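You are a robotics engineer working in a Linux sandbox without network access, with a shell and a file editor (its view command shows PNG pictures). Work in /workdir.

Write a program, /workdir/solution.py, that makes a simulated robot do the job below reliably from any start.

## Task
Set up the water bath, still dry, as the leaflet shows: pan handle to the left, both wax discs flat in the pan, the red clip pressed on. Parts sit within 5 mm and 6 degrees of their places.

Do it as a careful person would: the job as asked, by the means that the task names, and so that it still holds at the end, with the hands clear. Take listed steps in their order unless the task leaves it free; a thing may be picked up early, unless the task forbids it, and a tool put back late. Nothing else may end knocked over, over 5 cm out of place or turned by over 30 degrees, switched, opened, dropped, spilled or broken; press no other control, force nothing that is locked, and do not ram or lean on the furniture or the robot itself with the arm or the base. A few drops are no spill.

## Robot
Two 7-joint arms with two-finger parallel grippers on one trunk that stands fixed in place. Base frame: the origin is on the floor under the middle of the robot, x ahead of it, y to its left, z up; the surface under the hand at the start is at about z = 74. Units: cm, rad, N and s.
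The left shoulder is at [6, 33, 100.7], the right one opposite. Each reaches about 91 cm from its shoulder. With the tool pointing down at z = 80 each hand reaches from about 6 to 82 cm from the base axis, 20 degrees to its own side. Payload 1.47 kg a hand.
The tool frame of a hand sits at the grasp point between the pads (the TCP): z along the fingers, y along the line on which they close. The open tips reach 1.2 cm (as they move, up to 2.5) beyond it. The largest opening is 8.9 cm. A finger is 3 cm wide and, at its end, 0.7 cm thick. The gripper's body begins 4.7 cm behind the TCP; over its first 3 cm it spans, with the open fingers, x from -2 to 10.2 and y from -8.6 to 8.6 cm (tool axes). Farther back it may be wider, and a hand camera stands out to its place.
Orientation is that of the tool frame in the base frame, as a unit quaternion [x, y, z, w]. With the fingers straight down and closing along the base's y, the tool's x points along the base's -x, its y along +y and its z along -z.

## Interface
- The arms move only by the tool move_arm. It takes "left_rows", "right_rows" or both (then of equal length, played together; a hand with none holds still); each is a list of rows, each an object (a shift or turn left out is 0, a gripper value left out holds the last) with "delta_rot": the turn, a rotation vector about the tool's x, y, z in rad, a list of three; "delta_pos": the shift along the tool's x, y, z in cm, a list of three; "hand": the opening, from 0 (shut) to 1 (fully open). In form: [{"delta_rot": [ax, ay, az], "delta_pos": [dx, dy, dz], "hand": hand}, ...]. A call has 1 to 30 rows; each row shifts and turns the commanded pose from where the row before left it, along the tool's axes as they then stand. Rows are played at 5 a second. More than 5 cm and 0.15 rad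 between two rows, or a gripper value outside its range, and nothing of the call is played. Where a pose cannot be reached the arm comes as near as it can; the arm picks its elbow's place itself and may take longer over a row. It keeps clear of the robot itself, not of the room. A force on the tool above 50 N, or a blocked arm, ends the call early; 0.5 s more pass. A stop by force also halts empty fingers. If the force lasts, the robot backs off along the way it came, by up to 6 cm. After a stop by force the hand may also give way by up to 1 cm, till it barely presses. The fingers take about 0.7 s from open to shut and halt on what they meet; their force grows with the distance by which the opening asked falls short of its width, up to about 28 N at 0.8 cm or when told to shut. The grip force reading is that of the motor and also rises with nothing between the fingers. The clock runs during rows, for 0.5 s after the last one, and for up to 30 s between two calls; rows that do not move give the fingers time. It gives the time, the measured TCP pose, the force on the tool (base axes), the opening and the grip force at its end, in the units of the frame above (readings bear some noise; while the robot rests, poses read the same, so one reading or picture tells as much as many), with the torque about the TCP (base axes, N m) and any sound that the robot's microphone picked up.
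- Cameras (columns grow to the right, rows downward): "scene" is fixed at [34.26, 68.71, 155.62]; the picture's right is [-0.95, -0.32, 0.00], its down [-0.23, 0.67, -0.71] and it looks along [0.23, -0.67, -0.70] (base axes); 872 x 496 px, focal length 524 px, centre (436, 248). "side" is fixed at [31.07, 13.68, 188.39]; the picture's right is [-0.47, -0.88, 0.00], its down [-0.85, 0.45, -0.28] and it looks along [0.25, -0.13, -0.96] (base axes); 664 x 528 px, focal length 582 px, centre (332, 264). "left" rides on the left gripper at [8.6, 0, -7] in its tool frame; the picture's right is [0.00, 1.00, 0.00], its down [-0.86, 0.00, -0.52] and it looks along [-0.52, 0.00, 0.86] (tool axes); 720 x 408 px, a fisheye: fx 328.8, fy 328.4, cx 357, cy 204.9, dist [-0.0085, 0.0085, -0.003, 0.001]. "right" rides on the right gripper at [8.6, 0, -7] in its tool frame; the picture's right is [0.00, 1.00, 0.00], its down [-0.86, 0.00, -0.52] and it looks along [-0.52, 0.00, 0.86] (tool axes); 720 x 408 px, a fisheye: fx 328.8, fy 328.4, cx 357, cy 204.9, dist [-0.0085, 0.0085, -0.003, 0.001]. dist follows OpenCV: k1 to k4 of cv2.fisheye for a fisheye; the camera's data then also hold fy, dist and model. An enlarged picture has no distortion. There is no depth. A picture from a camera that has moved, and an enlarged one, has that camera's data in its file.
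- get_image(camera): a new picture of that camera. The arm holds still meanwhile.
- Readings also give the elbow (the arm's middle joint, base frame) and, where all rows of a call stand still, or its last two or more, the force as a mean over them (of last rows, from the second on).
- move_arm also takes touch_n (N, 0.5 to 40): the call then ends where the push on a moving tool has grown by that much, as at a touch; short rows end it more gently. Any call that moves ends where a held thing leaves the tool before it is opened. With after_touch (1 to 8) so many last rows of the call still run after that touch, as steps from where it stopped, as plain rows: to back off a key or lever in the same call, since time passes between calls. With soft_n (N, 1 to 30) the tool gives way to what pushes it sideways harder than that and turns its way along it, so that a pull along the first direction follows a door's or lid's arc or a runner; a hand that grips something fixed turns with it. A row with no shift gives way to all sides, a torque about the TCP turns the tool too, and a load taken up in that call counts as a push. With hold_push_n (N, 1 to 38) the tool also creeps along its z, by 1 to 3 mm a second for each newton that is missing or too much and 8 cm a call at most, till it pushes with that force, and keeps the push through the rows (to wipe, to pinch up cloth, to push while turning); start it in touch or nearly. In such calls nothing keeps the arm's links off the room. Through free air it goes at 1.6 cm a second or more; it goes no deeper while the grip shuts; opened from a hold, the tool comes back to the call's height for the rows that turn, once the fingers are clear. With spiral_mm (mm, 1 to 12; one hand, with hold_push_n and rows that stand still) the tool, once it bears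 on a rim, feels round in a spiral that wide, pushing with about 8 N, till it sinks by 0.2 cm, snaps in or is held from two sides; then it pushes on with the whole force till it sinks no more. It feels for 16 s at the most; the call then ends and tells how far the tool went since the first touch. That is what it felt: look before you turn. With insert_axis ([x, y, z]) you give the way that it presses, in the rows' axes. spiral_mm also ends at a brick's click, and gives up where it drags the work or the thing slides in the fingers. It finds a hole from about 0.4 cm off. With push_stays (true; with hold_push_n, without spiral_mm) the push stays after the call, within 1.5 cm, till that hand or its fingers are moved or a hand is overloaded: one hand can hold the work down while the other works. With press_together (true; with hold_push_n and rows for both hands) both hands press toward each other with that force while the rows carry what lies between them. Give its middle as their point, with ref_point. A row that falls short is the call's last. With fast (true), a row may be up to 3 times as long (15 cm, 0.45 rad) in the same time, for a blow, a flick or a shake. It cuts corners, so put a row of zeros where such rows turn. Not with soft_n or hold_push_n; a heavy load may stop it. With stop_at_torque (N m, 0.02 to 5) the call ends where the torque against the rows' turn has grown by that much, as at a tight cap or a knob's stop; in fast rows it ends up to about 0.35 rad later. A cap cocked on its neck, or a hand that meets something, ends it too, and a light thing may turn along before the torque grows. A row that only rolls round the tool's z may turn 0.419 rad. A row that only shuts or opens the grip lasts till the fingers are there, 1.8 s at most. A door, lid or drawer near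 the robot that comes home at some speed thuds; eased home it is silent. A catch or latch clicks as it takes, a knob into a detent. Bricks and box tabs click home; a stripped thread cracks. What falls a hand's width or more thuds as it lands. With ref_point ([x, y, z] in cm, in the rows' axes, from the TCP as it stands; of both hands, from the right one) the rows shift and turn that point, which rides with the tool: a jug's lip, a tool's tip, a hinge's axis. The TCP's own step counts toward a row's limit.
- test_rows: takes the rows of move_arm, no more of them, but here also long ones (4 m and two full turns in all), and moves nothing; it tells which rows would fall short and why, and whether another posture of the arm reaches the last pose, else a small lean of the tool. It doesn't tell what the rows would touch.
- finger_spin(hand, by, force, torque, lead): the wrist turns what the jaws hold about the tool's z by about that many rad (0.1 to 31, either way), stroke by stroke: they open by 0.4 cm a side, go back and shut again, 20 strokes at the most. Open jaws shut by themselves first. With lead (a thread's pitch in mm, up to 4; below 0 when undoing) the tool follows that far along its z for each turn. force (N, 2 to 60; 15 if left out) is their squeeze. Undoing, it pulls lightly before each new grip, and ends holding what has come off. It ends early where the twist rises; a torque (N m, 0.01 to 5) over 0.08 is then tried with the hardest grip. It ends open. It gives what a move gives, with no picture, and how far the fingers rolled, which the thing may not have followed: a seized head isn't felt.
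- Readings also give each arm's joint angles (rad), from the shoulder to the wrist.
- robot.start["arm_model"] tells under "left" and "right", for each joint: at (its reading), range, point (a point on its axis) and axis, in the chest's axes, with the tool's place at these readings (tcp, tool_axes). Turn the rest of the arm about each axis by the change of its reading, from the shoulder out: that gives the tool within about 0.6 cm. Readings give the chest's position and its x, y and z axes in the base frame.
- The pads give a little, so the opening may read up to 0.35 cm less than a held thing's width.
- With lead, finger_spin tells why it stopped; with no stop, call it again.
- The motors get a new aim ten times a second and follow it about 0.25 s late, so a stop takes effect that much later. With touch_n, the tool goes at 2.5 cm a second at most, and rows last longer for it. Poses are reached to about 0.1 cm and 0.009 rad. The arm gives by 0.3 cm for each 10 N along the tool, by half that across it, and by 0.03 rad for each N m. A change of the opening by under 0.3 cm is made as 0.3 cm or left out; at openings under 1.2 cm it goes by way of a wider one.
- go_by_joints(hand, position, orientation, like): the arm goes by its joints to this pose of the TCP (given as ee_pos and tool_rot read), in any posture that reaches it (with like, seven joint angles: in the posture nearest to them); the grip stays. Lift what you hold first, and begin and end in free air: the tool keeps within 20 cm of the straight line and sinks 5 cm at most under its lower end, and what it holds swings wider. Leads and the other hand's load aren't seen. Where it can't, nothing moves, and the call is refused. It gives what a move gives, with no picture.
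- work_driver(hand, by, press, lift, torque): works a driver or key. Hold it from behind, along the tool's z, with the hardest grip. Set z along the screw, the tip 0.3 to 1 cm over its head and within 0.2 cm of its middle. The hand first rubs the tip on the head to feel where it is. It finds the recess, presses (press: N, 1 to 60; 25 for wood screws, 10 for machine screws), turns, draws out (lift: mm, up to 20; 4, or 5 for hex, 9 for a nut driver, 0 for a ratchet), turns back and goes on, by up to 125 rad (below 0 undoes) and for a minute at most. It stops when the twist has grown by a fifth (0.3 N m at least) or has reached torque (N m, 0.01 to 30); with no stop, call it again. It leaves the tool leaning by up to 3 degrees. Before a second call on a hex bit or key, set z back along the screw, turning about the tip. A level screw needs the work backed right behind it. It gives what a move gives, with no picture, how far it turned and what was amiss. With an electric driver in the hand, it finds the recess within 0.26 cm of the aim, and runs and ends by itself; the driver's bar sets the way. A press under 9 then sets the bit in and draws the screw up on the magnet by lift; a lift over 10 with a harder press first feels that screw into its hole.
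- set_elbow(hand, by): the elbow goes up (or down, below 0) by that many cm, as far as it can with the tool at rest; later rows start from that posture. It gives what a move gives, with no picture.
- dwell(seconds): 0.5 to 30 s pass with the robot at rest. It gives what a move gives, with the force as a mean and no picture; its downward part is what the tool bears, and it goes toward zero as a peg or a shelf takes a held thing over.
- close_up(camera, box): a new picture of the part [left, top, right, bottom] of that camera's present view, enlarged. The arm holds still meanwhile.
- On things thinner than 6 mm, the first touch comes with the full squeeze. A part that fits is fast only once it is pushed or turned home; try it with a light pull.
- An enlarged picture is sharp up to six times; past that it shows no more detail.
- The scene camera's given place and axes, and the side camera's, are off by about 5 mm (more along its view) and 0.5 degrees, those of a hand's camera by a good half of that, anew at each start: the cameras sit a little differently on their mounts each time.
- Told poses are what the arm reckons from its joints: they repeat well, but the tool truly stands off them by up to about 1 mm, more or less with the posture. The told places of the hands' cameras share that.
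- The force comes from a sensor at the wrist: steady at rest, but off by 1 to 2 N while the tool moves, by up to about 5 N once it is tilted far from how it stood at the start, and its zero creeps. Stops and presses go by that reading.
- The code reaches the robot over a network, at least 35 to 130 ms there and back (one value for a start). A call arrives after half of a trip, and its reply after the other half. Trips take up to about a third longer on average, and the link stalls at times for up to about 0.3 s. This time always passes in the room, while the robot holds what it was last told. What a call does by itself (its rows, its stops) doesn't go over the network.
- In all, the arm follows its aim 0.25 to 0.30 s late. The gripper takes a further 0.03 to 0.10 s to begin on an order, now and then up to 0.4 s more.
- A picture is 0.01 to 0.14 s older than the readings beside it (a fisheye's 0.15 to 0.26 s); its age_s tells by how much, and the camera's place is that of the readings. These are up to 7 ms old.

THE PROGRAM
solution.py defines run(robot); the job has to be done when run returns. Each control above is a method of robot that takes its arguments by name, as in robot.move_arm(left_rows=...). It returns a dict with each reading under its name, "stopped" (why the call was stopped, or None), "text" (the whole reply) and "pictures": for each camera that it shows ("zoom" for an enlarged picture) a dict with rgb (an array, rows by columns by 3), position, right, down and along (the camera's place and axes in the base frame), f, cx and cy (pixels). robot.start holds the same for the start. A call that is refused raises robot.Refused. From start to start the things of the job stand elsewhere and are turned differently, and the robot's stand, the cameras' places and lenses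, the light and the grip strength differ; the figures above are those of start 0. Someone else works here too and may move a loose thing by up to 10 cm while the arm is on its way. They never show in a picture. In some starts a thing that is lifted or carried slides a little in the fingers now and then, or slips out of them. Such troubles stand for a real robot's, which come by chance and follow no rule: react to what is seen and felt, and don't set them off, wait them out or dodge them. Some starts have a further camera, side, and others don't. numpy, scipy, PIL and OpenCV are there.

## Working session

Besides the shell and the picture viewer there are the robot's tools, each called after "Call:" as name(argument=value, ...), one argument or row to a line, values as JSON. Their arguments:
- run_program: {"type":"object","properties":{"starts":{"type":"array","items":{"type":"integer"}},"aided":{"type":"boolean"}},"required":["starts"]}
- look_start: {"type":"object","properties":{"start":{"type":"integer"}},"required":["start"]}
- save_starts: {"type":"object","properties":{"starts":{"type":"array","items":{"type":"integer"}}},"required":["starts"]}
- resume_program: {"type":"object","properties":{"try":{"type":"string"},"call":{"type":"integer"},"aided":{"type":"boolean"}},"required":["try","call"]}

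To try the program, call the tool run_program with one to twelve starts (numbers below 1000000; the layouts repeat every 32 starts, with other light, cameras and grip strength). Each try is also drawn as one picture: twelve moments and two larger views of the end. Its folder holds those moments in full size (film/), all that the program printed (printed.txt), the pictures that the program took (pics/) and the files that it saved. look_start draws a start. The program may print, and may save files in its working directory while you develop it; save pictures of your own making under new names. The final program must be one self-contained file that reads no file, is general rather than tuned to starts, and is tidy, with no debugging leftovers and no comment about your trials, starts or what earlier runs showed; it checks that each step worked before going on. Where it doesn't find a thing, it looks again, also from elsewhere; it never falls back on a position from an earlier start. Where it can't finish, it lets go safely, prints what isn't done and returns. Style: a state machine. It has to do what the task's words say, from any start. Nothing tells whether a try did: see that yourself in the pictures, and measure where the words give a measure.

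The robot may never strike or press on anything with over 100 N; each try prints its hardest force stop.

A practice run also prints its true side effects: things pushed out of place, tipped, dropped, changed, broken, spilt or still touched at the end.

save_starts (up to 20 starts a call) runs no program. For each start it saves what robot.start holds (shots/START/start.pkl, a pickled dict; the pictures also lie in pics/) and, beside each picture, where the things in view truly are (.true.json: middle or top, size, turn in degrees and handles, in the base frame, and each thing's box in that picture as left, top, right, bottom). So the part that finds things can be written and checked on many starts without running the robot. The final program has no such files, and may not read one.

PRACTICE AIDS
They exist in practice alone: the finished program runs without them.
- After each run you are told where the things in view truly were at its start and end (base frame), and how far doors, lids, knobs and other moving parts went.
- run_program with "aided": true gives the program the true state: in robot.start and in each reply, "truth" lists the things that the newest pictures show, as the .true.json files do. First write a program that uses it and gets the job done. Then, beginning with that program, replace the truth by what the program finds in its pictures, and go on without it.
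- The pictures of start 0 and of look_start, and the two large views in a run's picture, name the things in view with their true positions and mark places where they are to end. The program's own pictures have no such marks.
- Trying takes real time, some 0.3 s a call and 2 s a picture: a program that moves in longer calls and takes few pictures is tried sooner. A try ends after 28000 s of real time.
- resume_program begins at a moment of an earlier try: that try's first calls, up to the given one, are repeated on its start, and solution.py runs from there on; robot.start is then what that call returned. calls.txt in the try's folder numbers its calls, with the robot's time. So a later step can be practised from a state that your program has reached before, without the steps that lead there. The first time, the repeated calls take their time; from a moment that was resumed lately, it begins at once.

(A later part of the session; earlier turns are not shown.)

```bash
cd /workdir; cat src/00_head.py src/10_geometry.py src/20_shapes.py
```

```text
"""Set up the water bath as its leaflet shows it.

The parts are found by fitting edge models to close-ups of the hand cameras.  Grasps and
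places are chosen against a collision and reach model, and a state machine puts the parts
on in the leaflet's order, checking each one.  Units: cm, N, rad.
"""
import heapq
import itertools
from contextlib import suppress
from dataclasses import dataclass, field
from enum import Enum, auto
from functools import cached_property, lru_cache

import cv2
import numpy as np
from scipy import ndimage
from scipy.spatial import ConvexHull
from scipy.spatial.transform import Rotation


# ---------------------------------------------------------------------------------------------
# Poses and solids
# ---------------------------------------------------------------------------------------------

EX, EY, EZ = np.eye(3)
DEG = np.pi / 180


def unit(v):
    v = np.asarray(v, float)
    return v / np.maximum(np.linalg.norm(v, axis=-1, keepdims=True), 1e-12)


def wrap(angle, period=2 * np.pi):
    return (angle + period / 2) % period - period / 2


def turn(rotvec):
    return Rotation.from_rotvec(rotvec).as_matrix()


def rotvec(R):
    return Rotation.from_matrix(R).as_rotvec()


def turn_onto(a, b):
    """The smallest rotation that takes direction a to direction b."""
    axis = np.cross(a, b)
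    if np.linalg.norm(axis) < 1e-9:
        axis = np.cross(a, EX if abs(a[0]) < 0.9 else EY)
    return turn(unit(axis) * angle_between(a, b))


def angle_between(a, b):
    return np.arccos(np.clip(np.sum(unit(a) * unit(b), axis=-1), -1, 1))


def pose(p=(0, 0, 0), R=None):
    T = np.eye(4)
    T[:3, 3] = p
    if R is not None:
        T[:3, :3] = R
    return T


def inverse(T):
    return pose(-T[:3, :3].T @ T[:3, 3], T[:3, :3].T)


def apply(T, points):
    return np.asarray(points, float) @ T[:3, :3].T + T[:3, 3]


def shifted(T, shift):
    return pose(T[:3, 3] + shift, T[:3, :3])


def nudged(T, step, about):
    """T shifted by step[:3] and turned by step[3:] about a point."""
    R = turn(step[3:])
    return pose(about + step[:3] + R @ (T[:3, 3] - about), R @ T[:3, :3])


def blend(a, b, share):
    return pose(a[:3, 3] + share * (b[:3, 3] - a[:3, 3]),
                a[:3, :3] @ turn(share * rotvec(a[:3, :3].T @ b[:3, :3])))


def separation(a, b):
    """The distance and the angle between two poses."""
    return np.linalg.norm(a[:3, 3] - b[:3, 3]), np.linalg.norm(rotvec(a[:3, :3].T @ b[:3, :3]))


def heading(T):
    return np.arctan2(T[1, 0], T[0, 0])


def tilt(T):
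    return angle_between(T[:3, 2], EZ)


def levelled(T, centre):
    """T turned about a point of its own frame till its z stands upright."""
    return nudged(T, np.concatenate([np.zeros(3), rotvec(turn_onto(T[:3, 2], EZ))]), apply(T, centre))


def ring_points(count):
    a = np.arange(count) * 2 * np.pi / count
    return np.stack([np.cos(a), np.sin(a), 0 * a], axis=1)


def edge_rows(points, tangent, face_a, face_b, crease):
    """Edge samples as rows: point, tangent, the normals of both faces, and whether the edge
    shows where it is no outline."""
    columns = [np.broadcast_to(c, np.shape(points)) for c in (points, tangent, face_a, face_b)]
    return np.hstack(columns + [np.full((len(points), 1), float(crease))])


def line_points(a, b, spacing):
    count = max(1, int(np.linalg.norm(b - a) / spacing + 0.37))
    return a + np.outer((np.arange(count) + 0.5) / count, b - a)


class Tube:
    """A hollow or full cylinder along z.  `rims` names the circles that show as edges: outer
    (o) or inner (i), top (t) or bottom (b)."""

    def __init__(self, inner, outer, z0, z1, at=(0, 0), rims="ot ob it ib", sides=True):
        self.inner, self.outer, self.z0, self.z1 = inner, outer, z0, z1
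        self.at = np.array([at[0], at[1], 0.0])
        self.rims, self.sides = rims.split(), sides

    def edges(self, spacing):
        rows = []
        for rim in self.rims:
            radius, side = (self.outer, 1) if rim[0] == "o" else (self.inner, -1)
            z, face = (self.z1, EZ) if rim[1] == "t" else (self.z0, -EZ)
            if radius > 0:
                out = ring_points(max(12, int(2 * np.pi * radius / spacing + 0.37)))
                rows.append(edge_rows(self.at + radius * out + z * EZ, np.cross(EZ, out),
                                      face, side * out, True))
        if self.sides:
            half = turn(EZ * np.pi / 64)
            for out in ring_points(64):
                foot = self.at + self.outer * out
                line = line_points(foot + self.z0 * EZ, foot + self.z1 * EZ, spacing)
                rows.append(edge_rows(line, EZ, half @ out, half.T @ out, False))
        return rows

    def distance(self, points):
        r = np.hypot(points[..., 0] - self.at[0], points[..., 1] - self.at[1])
        dr = np.maximum(r - self.outer, self.inner - r) if self.inner else r - self.outer
        dz = np.maximum(points[..., 2] - self.z1, self.z0 - points[..., 2])
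        return np.hypot(np.maximum(dr, 0), np.maximum(dz, 0)) + np.minimum(np.maximum(dr, dz), 0)

    def blocks(self, points, eye, grow):
        """Which of the lines from the points to the eye pass through the solid."""
        start, way = points - self.at, eye - points
        dz = np.where(np.abs(way[:, 2]) < 1e-9, 1e-9, way[:, 2])
        ta, tb = (self.z0 - grow - start[:, 2]) / dz, (self.z1 + grow - start[:, 2]) / dz
        a = np.sum(way[:, :2] ** 2, axis=1) + 1e-12
        mid = -np.sum(way[:, :2] * start[:, :2], axis=1) / a
        miss = np.sum((start[:, :2] + mid[:, None] * way[:, :2]) ** 2, axis=1)
        half = np.sqrt(np.maximum((self.outer + grow) ** 2 - miss, 0) / a)
        near = np.maximum(np.maximum(np.minimum(ta, tb), mid - half), 0)
        far = np.minimum(np.minimum(np.maximum(ta, tb), mid + half), 1)
        if not self.inner:
            return near < far
        half = np.sqrt(np.maximum((self.inner - grow) ** 2 - miss, 0) / a)
        return (near < far) & ((near < mid - half) | (far > mid + half))

    def outline(self):
        ring = self.at + self.outer * ring_points(24)
        return np.vstack([ring + self.z0 * EZ, ring + self.z1 * EZ])

    def skin(self, spacing):
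        spacing = min(spacing, 0.8)
        levels = np.linspace(self.z0, self.z1, int((self.z1 - self.z0) / spacing) + 2)
        radii = np.linspace(self.inner, self.outer, int((self.outer - self.inner) / spacing) + 2)
        circles = [(self.outer, z) for z in levels]
        circles += [(r, z) for r in radii[:-1] for z in (self.z0, self.z1)]
        return np.vstack([self.at + r * ring_points(int(2 * np.pi * r / spacing) + 4) + z * EZ
                          for r, z in circles])


class Hull:
    """The convex hull of some corners.  `shows` is "all", "outline" or "none"."""

    def __init__(self, corners, shows="all"):
        self.hull = ConvexHull(np.asarray(corners, float))
        self.planes = np.unique(np.round(self.hull.equations, 6), axis=0)
        self.shows = shows

    def _lines(self):
        hull = self.hull
        for i, (triangle, neighbours) in enumerate(zip(hull.simplices, hull.neighbors)):
            for k, j in enumerate(neighbours):
                na, nb = hull.equations[i, :3], hull.equations[j, :3]
                if i < j and na @ nb < 0.9999:
                    ends = sorted(np.delete(triangle, k))
                    yield ends, na, nb

    def edges(self, spacing):
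        rows = []
        if self.shows != "none":
            for ends, na, nb in sorted(self._lines(), key=lambda line: line[0]):
                a, b = self.hull.points[ends]
                if np.linalg.norm(b - a) > spacing / 2:
                    rows.append(edge_rows(line_points(a, b, spacing), unit(b - a), na, nb,
                                          self.shows == "all" and na @ nb < 0.6))
        return rows

    def distance(self, points):
        return np.max(points @ self.planes[:, :3].T + self.planes[:, 3], axis=-1)

    def blocks(self, points, eye, grow):
        height = points @ self.planes[:, :3].T + self.planes[:, 3] - grow
        rate = (eye - points) @ self.planes[:, :3].T
        t = -height / np.where(np.abs(rate) < 1e-9, 1e-9, rate)
        leaving = rate > -1e-9
        near = np.maximum(np.where(leaving, 0, t).max(axis=1), 0)
        far = np.minimum(np.where(leaving, t, 1).min(axis=1), 1)
        return near < far

    def outline(self):
        return self.hull.points[self.hull.vertices]

    def skin(self, spacing):
        points = [self.outline()]
        points += [line_points(*self.hull.points[ends], spacing) for ends, _, _ in self._lines()]
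        for a, b, c in self.hull.points[self.hull.simplices]:
            n = int(np.sqrt(np.linalg.norm(np.cross(b - a, c - a))) / spacing) + 1
            points += [[a + (b - a) * i / n + (c - a) * j / n]
                       for i in range(1, n) for j in range(1, n - i + 1)]
        return np.vstack(points)


def box_corners(x, y, z):
    return np.array(list(itertools.product(x, y, z)), float)


def box(x, y, z, shows="all", bevel=0.0, yaw=0.0):
    """A box between pairs of limits, its edges cut back by `bevel`, turned about z."""
    if bevel:
        limits = np.sort([x, y, z], axis=1)
        inset = limits + [bevel, -bevel]
        corners = np.vstack([box_corners(*[limits[k] if k == axis else inset[k] for k in range(3)])
                             for axis in range(3)])
    else:
        corners = box_corners(x, y, z)
    return Hull(corners @ turn(EZ * yaw).T, shows)


def prism(outline, z0, z1, shows="all"):
    return Hull([(x, y, z) for x, y in outline for z in (z0, z1)], shows)


def both(value):
    return -value, value


class Shape:
    """A rigid thing: solids in its own frame, with samples of its edges and of its skin.
    `marks` add edges but no matter."""

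    def __init__(self, solids, spacing=0.4, marks=()):
        self.solids, self.spacing, self.marks = list(solids), spacing, list(marks)
        outlines = [solid.outline() for solid in self.solids]
        self.bounds = [(o.min(axis=0), o.max(axis=0)) for o in outlines]
        self.outline = np.vstack(outlines)
        self.centre = (self.outline.min(axis=0) + self.outline.max(axis=0)) / 2
        self.radius = np.linalg.norm(self.outline - self.centre, axis=1).max()

    @cached_property
    def edges(self):
        return np.vstack([rows for solid in self.solids + self.marks
                          for rows in solid.edges(self.spacing)])

    @cached_property
    def skin(self):
        return np.vstack([solid.skin(np.clip(np.linalg.norm(high - low) / 12, 0.4, 2.5))
                          for solid, (low, high) in zip(self.solids, self.bounds)])

    def gap_to(self, points, most):
        """The least distance from the points to the shape, up to `most`."""
        points = points[np.sum((points - self.centre) ** 2, axis=1) < (self.radius + most) ** 2]
        for solid, (low, high) in zip(self.solids, self.bounds):
            near = points[np.all((points > low - abs(most)) & (points < high + abs(most)), axis=1)]
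            if len(near):
                most = min(most, solid.distance(near).min())
        return most

    def blocks(self, points, eye, grow):
        way = eye - points
        along = np.sum((self.centre - points) * way, axis=1) / np.sum(way ** 2, axis=1)
        nearest = points + np.clip(along, 0, 1)[:, None] * way
        near = np.linalg.norm(nearest - self.centre, axis=1) < self.radius + grow
        hidden = np.zeros(len(points), bool)
        if near.any():
            hidden[near] = np.any([s.blocks(points[near], eye, grow) for s in self.solids], axis=0)
        return hidden


def clearance(shape, T, things, most):
    """The least distance, up to `most`, between a shape at pose T and (shape, pose) pairs."""
    centre, least = apply(T, shape.centre), most
    for other, place in things:
        if np.linalg.norm(apply(place, other.centre) - centre) < shape.radius + other.radius + least:
            relative = inverse(place) @ T
            gap = other.gap_to(apply(relative, shape.skin), max(least, 1.0))
            if gap < 1.0 and other.radius < 20:
                gap = shape.gap_to(apply(inverse(relative), other.skin), gap)
            least = min(least, gap)
    return least

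# ---------------------------------------------------------------------------------------------
# The things and the hand.  A part's origin is the middle of its foot.  In the finished bath all
# parts have the warmer's axes: x to the robot's right, y away from it.
# ---------------------------------------------------------------------------------------------

PLATE_TOP, BOARD_THICKNESS = 5.75, 1.3
PAN_FLARE, TAB_X, TAB_TOP = 0.087, 4.635, 10.2
SLOT_X, EYE_X, CLIP_TOP = 0.962, -0.83, 2.2
STEM_LENGTH = 7.6

WARMER = Shape([Tube(0, 6.43, 4.9, PLATE_TOP - 0.1, rims="ot", sides=False),
                box(both(7.47), both(7.47), (0.53, 4.92), "outline", bevel=0.5),
                box((2.4, 4.5), (-8.8, -7.4), (1.4, 3.5), "none")], 0.5)
BOARD = Shape([box(both(38), (-17, 15), (-BOARD_THICKNESS, 0))], 1.0)
TABLE = Shape([box(both(90), (-21, 60), (-9, -BOARD_THICKNESS), "none")])
BLOCK = Shape([box((12, 15), (8, 11), (0, 4.6))], 0.2)
PEG = Shape([box((14.35, 14.65), (0.8, 2.2), (0, 1.9))], 0.1)
ON_PEG = [pose((14.5 - SLOT_X, 1.5, 0.65))]
IN_BLOCK = [pose((13.5, 9.5, STEM_LENGTH + z)) for z in (0, 0.6, 1.2)]


def leaflet_shape(half_width, height=26.5):
    """The leaning leaflet; its origin is the middle of its front lower edge."""
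    depth = 0.71 * height
    face = [(x, y, z) for x in both(half_width) for y, z in ((0, 0), (depth, height))]
    return Shape([Hull(face + [(x, depth + 1, 0) for x in both(half_width)], "outline")], 1.0)


LEAFLET = leaflet_shape(21)
LEAFLET_ROOM, LEAFLET_ROOM_PLACE = leaflet_shape(38), pose((0, 16, -BOARD_THICKNESS))

POT = Shape([Tube(6.9, 7.16, 5.7, 5.92, rims="ot it", sides=False),
             Tube(6.9, 7.05, 0.5, 5.7, rims=""),
             Tube(0, 6.9, 0, 0.25, rims="", sides=False)]
            + [box(both(1.54), (s * 7.0, s * 8.73), (3.75, 5.1), "outline", bevel=0.15)
               for s in both(1)], 0.5)
TRIVET = Shape([Tube(2.575, 3.79, 0, 1.62)]
               + [box((3.5, 6.5), both(0.27), (0, 1.6), yaw=k * 120 * DEG) for k in range(3)], 0.3)
COLLAR = Shape([Tube(4.58, 7.6, 0.8, 1.04, rims="ot it", sides=False),
                Tube(6.2, 6.7, 0, 0.8, rims="", sides=False)]
               + [Tube(0, 0.78, 1.04, 2.72, at=(0, s * 6.4), rims="ot") for s in both(1)], 0.4,
               marks=[Tube(4.39, 5, 0.75, 1, rims="ib", sides=False)])
PAN = Shape([Tube(4.23, 4.48, 8.2, 8.41, rims="ot it", sides=False),
             Tube(0, 3.7, 0, 0.22, rims="", sides=False)]
            + [Tube(3.6 + PAN_FLARE * z, 3.73 + PAN_FLARE * z, z, z + 2, rims="", sides=False)
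               for z in (0.3, 2.3, 4.3, 6.2)]
            + [Hull(np.vstack([box_corners((4.487, 4.783), both(0.68), (7.1, TAB_TOP - 0.18)),
                               box_corners((4.487, 4.783), both(0.5), (TAB_TOP,))])),
               box((-14.45, -5.83), both(0.87), (7.14, 8.51), "outline", bevel=0.25),
               box((-6, -4.3), both(0.59), (7.75, 7.98))], 0.25,
            marks=[Hull(np.vstack([3.75 * ring_points(48), 4.48 * ring_points(48) + 8.41 * EZ]), "outline"),
                   Tube(3.57, 5, 0.27, 1, rims="ib", sides=False)])
DISC = Shape([Tube(0, 2.6, 0.15, 1.45, sides=False), Tube(0, 2.45, 0, 1.6, sides=False)], 0.3)
CLIP = Shape([box((0.274, 1.65), both(1.18), (0, CLIP_TOP)),
              prism([(x, s * y) for x, y in ((0.32, 0.8), (-1.23, 0.8), (-1.63, 0.4))
                     for s in both(1)], 1.03, CLIP_TOP + 0.03)], 0.12,
             marks=[Tube(0, 0.47, 1, CLIP_TOP + 0.03, at=(EYE_X, 0), rims="ot", sides=False)])
THERMOMETER = Shape([Tube(0, 1.89, 0, 1.22), Tube(0, 0.42, -1.0, 0.02, rims=""),
                     Tube(0, 0.14, 0.5 - STEM_LENGTH, -0.5, rims=""),
                     Hull(np.vstack([0.14 * ring_points(12) + (0.5 - STEM_LENGTH) * EZ,
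                                     [-STEM_LENGTH * EZ]]), "outline")], 0.2)

FULL_GAP, PAD_CORNER = 8.9, 1.4
CAMERA_MOUNT = pose((8.625, 0, -7.09), turn(-31.144 * DEG * EY) @ turn(90 * DEG * EZ))
HAND_BODY = Hull(np.vstack([box_corners(both(2.3), both(5.05), (-4.7,)),
                            box_corners(both(3.8), both(5.05), (-16,))]), "none")
WRIST = [box((-5.8, -3.3), both(1.6), (-12, -8.2), "none"),
         Hull(apply(CAMERA_MOUNT, box_corners(both(1.5), both(1.5), (-2.9, 0.2))), "none"),
         Hull(np.vstack([box_corners((3, 4), both(0.7), (-13.2, -11.6)),
                         box_corners((8.5, 10), both(0.7), (-10, -8.2))]), "none"),
         Tube(0, 4.8, -21, -15, rims="", sides=False),
         prism(10 * ring_points(8)[:, :2], -30, -20, "none")]


def finger_reach(gap):
    """How far the fingertips stand beyond the TCP at an opening."""
    return np.sqrt(5.5 ** 2 - (gap / 2 - 0.9) ** 2) - 3.04


def finger_solids(gap, side):
    y, tip = gap / 2, finger_reach(gap)

    def slab(half_outline, y0, y1):
        return Hull([(s * x, side * (y + dy), tip - depth) for x, depth in half_outline
                     for s in both(1) for dy in (y0, y1)], "outline")

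    def link(joints, radius, half_width, shows):
        return Hull([(x, side * (cy + a), cz + b) for x in both(half_width) for cy, cz in joints
                     for a, b, _ in radius * ring_points(12)], shows)

    pivot = (y + 2.6, tip - 6.05)
    inner_pivot = (y + 1.09, tip - 4.58)
    swing = unit(np.subtract(pivot, (3.5, -9.09)))
    knuckle = pivot + 1.6 * swing[::-1] * [1, -1] - 0.5 * swing
    return [slab([(1.57, 3.99), (1.57, 0.37), (1.46, 0.11), (1.2, 0)], 0.2, 0.69),
            slab([(1.545, 3.86), (1.545, 0.33), (1.3, 0.09)], 0.01, 0.2),
            slab([(0.73, 4.2), (0.73, 1.38), (0.63, 1.01), (0.37, 0.75), (0, 0.65)], 0.69, 1.4),
            link([inner_pivot, (2, -7.59)], 0.6, 1.32, "outline"),
            link([inner_pivot, pivot], 0.68, 0.9, "none"),
            link([pivot, knuckle, (4.5, -9.09)], 0.7, 0.7, "none")]


@lru_cache(maxsize=None)
def _hand_shape(gap, whole):
    return Shape(finger_solids(gap, 1) + finger_solids(gap, -1) + [HAND_BODY] + WRIST * whole, 0.15)


def fingers_shape(gap):
    """What the hand's own camera can see of it."""
    return _hand_shape(round(float(gap), 2), False)


def hand_shape(gap):
    """All that must keep clear of things."""
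    return _hand_shape(round(float(gap), 1), True)
```

```bash
cd /workdir; cat src/30_edges.py src/40_search.py
```

```text
# ---------------------------------------------------------------------------------------------
# Fitting shapes to pictures
# ---------------------------------------------------------------------------------------------

class View:
    """An undistorted picture, the pose of its camera and what is known to stand in its way."""

    def __init__(self, picture, camera, covers=()):
        self.f, self.centre = picture["f"], np.array([picture["cx"], picture["cy"]]) - 0.5
        self.camera, self.covers = camera, list(covers)
        self.rgb = picture["rgb"]
        self.size = np.array(self.rgb.shape[1::-1])
        self.smooth = cv2.GaussianBlur(self.rgb.astype(np.float32), (0, 0), 0.8)

    @property
    def eye(self):
        return self.camera[:3, 3]

    def project(self, points):
        """Pixels and depths of points of the base frame."""
        local = (points - self.eye) @ self.camera[:3, :3]
        depth = np.maximum(local[..., 2], 1e-3)
        return self.centre + self.f * local[..., :2] / depth[..., None], depth

    def rays(self, pixels):
        flat = (np.asarray(pixels, float) - self.centre) / self.f
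        local = np.concatenate([flat, np.ones(flat.shape[:-1] + (1,))], axis=-1)
        return unit(local @ self.camera[:3, :3].T)

    def on_level(self, pixels, z):
        rays = self.rays(pixels)
        return self.eye + rays * ((z - self.eye[2]) / np.minimum(rays[..., 2:], -1e-3))

    def holds(self, pixels, border=3):
        return np.all((pixels > border) & (pixels < self.size - 1 - border), axis=-1)

    def sees(self, points, others=()):
        """Which points lie in the picture with nothing in front of them."""
        seen = self.holds(self.project(points)[0])
        seen[seen] = in_sight(points[seen], self.eye, self.covers + list(others))
        return seen


def in_sight(points, eye, things):
    """Which points none of the things hides from an eye."""
    seen = np.ones(len(points), bool)
    for shape, T in things:
        back = inverse(T)
        seen[seen] = ~shape.blocks(apply(back, points[seen]), apply(back, eye), 0.05)
    return seen


def sample(image, pixels):
    pixels = pixels.astype(np.float32)
    return cv2.remap(image, pixels[..., 0], pixels[..., 1], cv2.INTER_LINEAR,
                     borderMode=cv2.BORDER_REPLICATE)


def facing_edges(shape, eye):
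    """Indices of the edge samples of a shape that show from a point of its own frame."""
    edges = shape.edges
    sight = unit(eye - edges[:, :3])
    front_a = np.sum(sight * edges[:, 6:9], axis=1) > 0
    front_b = np.sum(sight * edges[:, 9:12], axis=1) > 0
    end_on = np.abs(np.sum(sight * edges[:, 3:6], axis=1)) > 0.97
    index = np.flatnonzero(((front_a != front_b) | (front_a & (edges[:, 12] > 0))) & ~end_on)
    return index[~shape.blocks(edges[index, :3], eye, -0.02)]


def visible_edges(shape, T, view, others=()):
    """Indices of the edge samples of a shape at pose T that show in a view."""
    index = facing_edges(shape, apply(inverse(T), view.eye))
    return index[view.sees(apply(T, shape.edges[index, :3]), others)]


def project_edges(edges, T, view):
    """Points, pixels, the edges' normals in the picture, and depths."""
    points = apply(T, edges[:, :3])
    pixels, depth = view.project(points)
    ahead = view.project(points + 0.01 * edges[:, 3:6] @ T[:3, :3].T)[0]
    along = unit(ahead - pixels)
    return points, pixels, along[:, ::-1] * [-1, 1], depth


def find_steps(view, pixels, normals, reach):
    """Steps of colour along each normal: their offsets in pixels and weights from 0 to 1."""
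    offsets = np.arange(-reach - 2, reach + 3)
    along = normals[:, ::-1] * [1, -1]
    line = pixels[:, None] + offsets[None, :, None] * normals[:, None]
    profile = sum(sample(view.smooth, line + k * along[:, None]) for k in (-3, -1.5, 0, 1.5, 3)) / 5
    rise = profile[:, 2:] - profile[:, :-2]
    slope = np.linalg.norm(rise, axis=2)
    contrast = np.linalg.norm(rise[:, 1:-1] / (profile[:, 2:-2] + 25), axis=2)
    before, here, after = slope[:, :-2], slope[:, 1:-1], slope[:, 2:]
    peak = (here > before) & (here >= after)
    where = offsets[2:-2] + 0.5 * (before - after) / np.minimum(before - 2 * here + after, -1e-6)
    weight = np.where(peak, contrast ** 2 / (contrast ** 2 + 0.09 ** 2), 0)
    return np.where(peak, where, 0), weight


def pixel_rates(view, points, normals, depth, about):
    """How far each edge moves along its normal for a shift and a turn about a point."""
    flat = (view.project(points)[0] - view.centre) / view.f
    local = np.column_stack([normals, -np.sum(normals * flat, axis=1)]) * (view.f / depth)[:, None]
    rate = local @ view.camera[:3, :3].T
    return np.hstack([rate, np.cross(points - about, rate)])


def match(where, weight, shift, sigma):
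    """For each sample, the miss to the steps near it and how much to trust that."""
    miss = where - shift[:, None]
    near = weight * np.exp(-0.5 * (miss / sigma[:, None]) ** 2)
    total = near.sum(axis=1)
    return (near * miss).sum(axis=1) / (total + 1e-9), total / (total + 0.15), near.max(axis=1)


FREE = np.diag([1, 1, 1, 5, 5, 5.0])
LEVEL = np.diag([1, 1, 1, 1e8, 1e8, 5.0])
SLIDING = np.diag([1, 1, 1e6, 1e8, 1e8, 5.0])
SHIFTING = np.diag([1, 1, 1e6, 1e9, 1e9, 1e9])
IN_FINGERS = np.diag([1, 100, 1, 300, 5, 300.0])


@dataclass
class Fit:
    pose: np.ndarray
    score: float = 0.0
    count: int = 0
    scores: list = field(default_factory=list)
    spread: float = np.inf


def fit_shape(shape, start, views, others=(), blur=(0.4, 0.2, 0.1, 0.05, 0.03), hold=None):
    """Move a shape from `start` till its edges lie on those of the views.  `blur` lists the
    shrinking search widths in cm; `hold` is a 6 x 6 stiffness that ties the pose to `start`."""
    T = start
    about = apply(start, shape.centre)
    hold = FREE if hold is None else hold
    normal = hold
    for width in blur:
        batches = []
        for view in views:
            index = visible_edges(shape, T, view, others)
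            if len(index) >= 5:
                points, pixels, normals, depth = project_edges(shape.edges[index], T, view)
                sigma = np.maximum(width * view.f / depth, 0.9)
                steps = find_steps(view, pixels, normals, int(min(3 * sigma.max() + 1, 70)))
                batches.append((pixel_rates(view, points, normals, depth, about), sigma, *steps))
        if not batches:
            return Fit(T)
        moved = T @ inverse(start)
        gone = np.concatenate([apply(moved, about) - about, rotvec(moved[:3, :3])])
        step = np.zeros(6)
        for _ in range(7):
            normal, right = hold.astype(float), -hold @ (gone + step)
            for rates, sigma, where, weight in batches:
                miss, trust, _ = match(where, weight, rates @ step, sigma)
                weighted = rates.T * (0.25 * trust / sigma ** 2)
                normal, right = normal + weighted @ rates, right + weighted @ miss
            step = step + 1.4 * np.linalg.solve(normal, right)
        T = nudged(T, step, about)
    fit = rate_shape(shape, T, views, others)
    fit.spread = np.sqrt(np.linalg.eigvalsh(np.linalg.inv(normal)[:3, :3])[-1])
    return fit


def rate_shape(shape, T, views, others=(), width=0.04):
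    """The share of a shape's visible edges that the views bear out."""
    fit, total = Fit(T), 0.0
    for view in views:
        index = visible_edges(shape, T, view, others)
        if len(index) < 5:
            fit.scores.append(np.nan)
            continue
        _, pixels, normals, depth = project_edges(shape.edges[index], T, view)
        sigma = np.maximum(width * view.f / depth, 1.0)
        steps = find_steps(view, pixels, normals, int(min(3 * sigma.max() + 1, 70)))
        support = match(*steps, np.zeros(len(index)), sigma)[2]
        fit.scores.append(support.mean())
        fit.count += len(index)
        total += support.sum()
    fit.score = total / max(fit.count, 1)
    return fit


# ---------------------------------------------------------------------------------------------
# Searching for things
# ---------------------------------------------------------------------------------------------

LEAST_WORTH, SURE_WORTH = 0.46, 0.56
DIRECTIONS = 6
TEAL, RED, MAROON, GREY, NOT_GREY = DIRECTIONS + np.arange(5)


def ramp(value, zero, one):
    return np.clip((value - zero) / (one - zero), 0, 1)


def colour_shares(image):
    """How much each pixel is of each colour."""
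    r, g, b = np.moveaxis(image + 2, -1, 0)
    grey = ramp(np.minimum(np.minimum(r, g), b) / np.maximum(np.maximum(r, g), b), 0.6, 0.78)
    return [ramp(np.minimum(g, b) / r, 1.2, 1.55), ramp(g / r, 0.62, 0.52),
            ramp(g / r, 0.82, 0.72) * ramp(b / g, 0.7, 0.8), grey, 1 - grey]


def edge_shares(image):
    """How strong an edge each pixel has, for each direction."""
    dx, dy = (cv2.Sobel(image, cv2.CV_32F, *order) / (4 * (image + 25)) for order in ((1, 0), (0, 1)))
    plain, skew = np.sum(dx * dx - dy * dy, axis=2), np.sum(2 * dx * dy, axis=2)
    power, normal = np.hypot(plain, skew), np.arctan2(skew, plain) / 2
    strength = power / (power + 0.2 ** 2)
    off = [np.abs(wrap(normal - k * np.pi / DIRECTIONS, np.pi)) for k in range(DIRECTIONS)]
    return [cv2.dilate(strength * ramp(angle, 32 * DEG, 17 * DEG), np.ones((3, 3))) for angle in off]


class Evidence:
    """Edges and colours that several views agree on, as maps of level slices through a box."""

    CELL, SLICE = 0.25, 0.4

    def __init__(self, views, low, high):
        self.low, self.size = np.array(low), (np.subtract(high, low)[:2] / self.CELL).astype(int)
        self.sheets = [self._sheet(view, np.array(high)) for view in views]
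        self.slices = {}

    def _scale(self, eye, z):
        return (eye[2] - self.low[2]) / max(eye[2] - z, 0.4 * (eye[2] - self.low[2]))

    def _sheet(self, view, high):
        """A view's maps on the floor of the box; higher slices are these, scaled about the eye."""
        foot, corners = view.eye[:2], np.array([self.low[:2], high[:2]])
        corners = np.vstack([corners, foot + (corners - foot) * self._scale(view.eye, high[2])])
        first = np.maximum(corners.min(axis=0), foot - 60)
        size = ((np.minimum(corners.max(axis=0), foot + 60) - first).clip(1) + 1).astype(int)

        def floor(per_cm):
            x, y = np.meshgrid(*[first[k] + (np.arange(size[k] * per_cm) + 0.5) / per_cm for k in (0, 1)])
            return np.stack([x, y, np.full_like(x, self.low[2])], axis=-1)

        image = sample(view.smooth, view.project(floor(8))[0])
        seen = view.sees(floor(1).reshape(-1, 3)).reshape(size[::-1]).astype(np.float32)
        maps = edge_shares(image) + colour_shares(image) + [np.ones(image.shape[:2])]
        cells = tuple((size / self.CELL).astype(int))
        seen = cv2.resize(cv2.erode(seen, np.ones((2, 2))), cells)
        return view.eye, first, [seen * cv2.resize(m.astype(np.float32), cells, interpolation=cv2.INTER_AREA)
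                                 for m in maps]

    def slice(self, index):
        if index not in self.slices:
            total = 0
            for eye, first, maps in self.sheets:
                scale = self._scale(eye, self.low[2] + index * self.SLICE)
                origin = (eye[:2] + (self.low[:2] - eye[:2]) * scale - first) / self.CELL - 0.5
                warp = np.column_stack([scale * np.eye(2), origin])
                total = total + np.array([cv2.warpAffine(
                    m, warp, tuple(self.size), flags=cv2.INTER_LINEAR | cv2.WARP_INVERSE_MAP) for m in maps])
            self.slices[index] = total[:-1] / (total[-1] + 0.15)
        return self.slices[index]

    def _cells(self, points):
        return np.rint(points / [self.CELL, self.CELL, self.SLICE]).astype(int)

    def sweep(self, template, z):
        """A template's score at each cell of the level z."""
        points, channels, weights = template
        score, (w, h) = np.zeros(self.size[::-1], np.float32), self.size
        cells = self._cells(points + (z - self.low[2]) * EZ)
        cells[:, :2] = np.clip(cells[:, :2], -self.size, self.size)
        for (x, y, level), channel, weight in zip(cells, channels, weights):
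            part = score[max(-y, 0):h - max(y, 0), max(-x, 0):w - max(x, 0)]
            part += float(weight) * self.slice(level)[channel, max(y, 0):h + min(y, 0), max(x, 0):w + min(x, 0)]
        return score

    def score(self, template, place):
        points, channels, weights = template
        return sum(weight * self.slice(level)[channel, y, x]
                   for (x, y, level), channel, weight in zip(self._cells(points + place - self.low), channels, weights)
                   if 0 <= x < self.size[0] and 0 <= y < self.size[1])

    def place(self, row, column, z):
        return np.array([self.low[0] + column * self.CELL, self.low[1] + row * self.CELL, z])


@dataclass(eq=False)
class Looks:
    """How to search for a thing.  Its `core` is swept in each of the `stances`; where that is
    only its round part, the `spins` about its axis are tried at the best places.  `paint` lists
    (colour, points that lie behind it)."""
    shape: Shape
    stances: list
    paint: list
    core: Shape = None
    spins: tuple = (0.0,)
    spun_paint: tuple = ()
    odd_stances: tuple = ()

    def template(self, R, whole):
        """Points about the thing's origin as it shows from above, with their maps and weights."""
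        shape = self.shape if whole or self.core is None else self.core
        edges = shape.edges[facing_edges(shape, shape.centre + 500 * R[2])]
        edges = edges[np.unique(np.linspace(0, len(edges) - 1, 200 if whole else 64).astype(int))]
        along = edges[:, 3:6] @ R.T
        channels = np.rint(np.arctan2(along[:, 0], -along[:, 1]) * DIRECTIONS / np.pi) % DIRECTIONS
        points, weights = [edges[:, :3]], np.full(len(edges), 0.65 / len(edges))
        paint = list(self.paint) + list(self.spun_paint) * whole
        for colour, spots in paint:
            points.append(spots)
            channels = np.append(channels, [colour] * len(spots))
            weights = np.append(weights, [0.35 / len(paint) / len(spots)] * len(spots))
        return np.vstack(points) @ R.T, channels.astype(int), weights

    def painted(self, T, views, others):
        """The share of the thing's colour that the views bear out."""
        share = 1.0
        for colour, spots in self.paint + list(self.spun_paint):
            spots = apply(T, spots)
            seen = np.vstack([sample(view.smooth, view.project(spots)[0][None])[0, view.sees(spots, others)]
                              for view in views])
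            if len(seen) and colour != NOT_GREY:
                share = min(share, colour_shares(seen)[colour - DIRECTIONS].mean())
        return share


def candidates(looks, evidence, grounds, stances):
    """Rough poses, best first, of a thing whose lowest point lies at one of the `grounds`."""
    best = np.zeros(evidence.size[::-1], np.float32)
    which, tried = np.zeros(best.shape, int), []
    core = looks.core or looks.shape
    for R in stances:
        template = looks.template(R, False)
        for ground in grounds:
            z = ground - (core.outline @ R[2]).min()
            score = evidence.sweep(template, z)
            which[score > best] = len(tried)
            np.maximum(best, score, out=best)
            tried.append((R, z))
    for _ in range(24):
        row, column = np.unravel_index(best.argmax(), best.shape)
        R, z = tried[which[row, column]]
        place = evidence.place(row, column, z)
        spun = [R @ turn(spin * EZ) for spin in looks.spins]
        if len(spun) > 1:
            R = max(spun, key=lambda S: evidence.score(looks.template(S, True), place))
        yield pose(place, R)
        cv2.circle(best, (int(column), int(row)), int(0.5 * core.radius / evidence.CELL), 0, -1)


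def overlaps(shape, T, others):
    """Whether a shape at pose T would share its room with another thing."""
    return any(separation(T, place)[0] < 0.8 for other, place in others if other is shape) \
        or clearance(shape, T, others, 0) < -0.6


def search(looks, views, areas, others, hold=None, hints=(), misses=(), sure=SURE_WORTH):
    """The best fit of a thing in some views, or None.  `areas` pairs evidence with the heights
    at which the thing may lie there, `hints` are poses to try first, and `misses` are poses to
    doubt.  The search ends early with a fit that is worth more than `sure`."""
    def rounds():
        yield hints, [(shape, T) for shape, T in others if shape is looks.shape]
        for stances, (evidence, grounds) in itertools.product((looks.stances, looks.odd_stances), areas):
            if stances:
                possible = (T for T in candidates(looks, evidence, grounds, stances)
                            if clearance(looks.shape, T, others, 0) > -1.5)
                yield itertools.islice(possible, 4), others

    best, best_worth = None, LEAST_WORTH
    for starts, solid in rounds():
        for T in starts:
            fit = fit_shape(looks.shape, T, views, others, (0.35, 0.25, 0.15, 0.1), hold)
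            worth = fit.score * np.sqrt(looks.painted(fit.pose, views, others))
            worth *= 0.88 ** sum(separation(fit.pose, miss)[0] < 1 for miss in misses)
            if worth > best_worth and fit.count > 30 and not overlaps(looks.shape, fit.pose, solid):
                best, best_worth = fit, worth
        if best_worth > sure:
            break
    return best


def yaws(count, period=2 * np.pi):
    return np.arange(count) * period / count


def leaning(degrees, count):
    """Stances of a round thing whose axis leans by so many degrees, in `count` directions."""
    return [turn(yaw * EZ) @ turn(d * DEG * EY) for d in degrees for yaw in yaws(count if d % 180 else 1)]


def spots_along(a, b, count):
    return np.linspace(a, b, count)


def spots_round(radius, z):
    return radius * ring_points(8) + z * EZ


def round_part(shape, solids):
    return Shape(shape.solids[:solids], shape.spacing, shape.marks)


CLIP_FALLS = [turn(a * DEG * axis) for a, axis in ((90, EX), (-90, EX), (180, EX), (90, EY), (-28, EY))]

WARMER_LOOKS = Looks(WARMER, [np.eye(3)], [(GREY, spots_round(4, 5.6))], round_part(WARMER, 1),
                     yaws(30, np.pi / 2) - 0.75 * np.pi)
LEAFLET_LOOKS = Looks(LEAFLET, [turn(yaw * DEG * EZ) for yaw in range(-120, -59, 2)],
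                      [(GREY, spots_along((-20, 0.7, 1), (20, 0.7, 1), 9)),
                       (NOT_GREY, spots_along((-20, -1, 0), (20, -1, 0), 9))]
                      + [(NOT_GREY, spots_along((x, 0, 0), (x, 3.5, 5), 3)) for x in both(22)],
                      leaflet_shape(21, 7))
POT_LOOKS = Looks(POT, leaning((0, 7), 8), [(GREY, spots_round(4.5, 5.5))], round_part(POT, 3),
                  yaws(30, np.pi), odd_stances=leaning((16, 28), 12))
TRIVET_LOOKS = Looks(TRIVET, leaning((0, 12), 8), [(GREY, spots_round(3.2, 1.2))], round_part(TRIVET, 1),
                     yaws(30, 2 * np.pi / 3), odd_stances=leaning((25, 40, 55), 12))
COLLAR_LOOKS = Looks(COLLAR, leaning((0, 7), 8), [(GREY, spots_round(5.3, 1))], round_part(COLLAR, 2),
                     yaws(36, np.pi), odd_stances=leaning((15, 25, 35), 12))
PAN_LOOKS = Looks(PAN, leaning((0, 10), 8), [(GREY, spots_round(2.5, 7.5))], round_part(PAN, 6), yaws(72),
                  [(MAROON, spots_along((-13.5, 0, 7.9), (-6.5, 0, 7.9), 8))],
                  leaning((22, 34, 46, 58, 72), 24) + leaning((86,), 48))
DISC_LOOKS = Looks(DISC, leaning((0, 27), 8), [(TEAL, spots_round(1.9, 0.9))],
                   odd_stances=leaning((55, 88), 16))
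CLIP_LOOKS = Looks(CLIP, [turn(yaw * EZ) for yaw in yaws(24)],
                   [(RED, np.array([(0.9, -0.8, 1.6), (0.9, 0.8, 1.6), (0.9, 0, 0.6), (1.3, 0, 1.8),
                                    (0, -0.4, 1.7), (0, 0.4, 1.7), (-1.4, 0, 1.7)]))],
                   odd_stances=[turn(yaw * EZ) @ R for R in CLIP_FALLS for yaw in yaws(24)])
THERMOMETER_LOOKS = Looks(THERMOMETER, leaning((90,), 90),
                          [(GREY, spots_along((0, 0, -6.8), (0, 0, -0.5), 8)), (GREY, spots_round(1, 0.6))]
                          + [(NOT_GREY, spots_along((0, y, -7), (0, y, -2), 5)) for y in both(0.8)],
                          odd_stances=leaning((180,), 1) + leaning((66, 77), 72))
```

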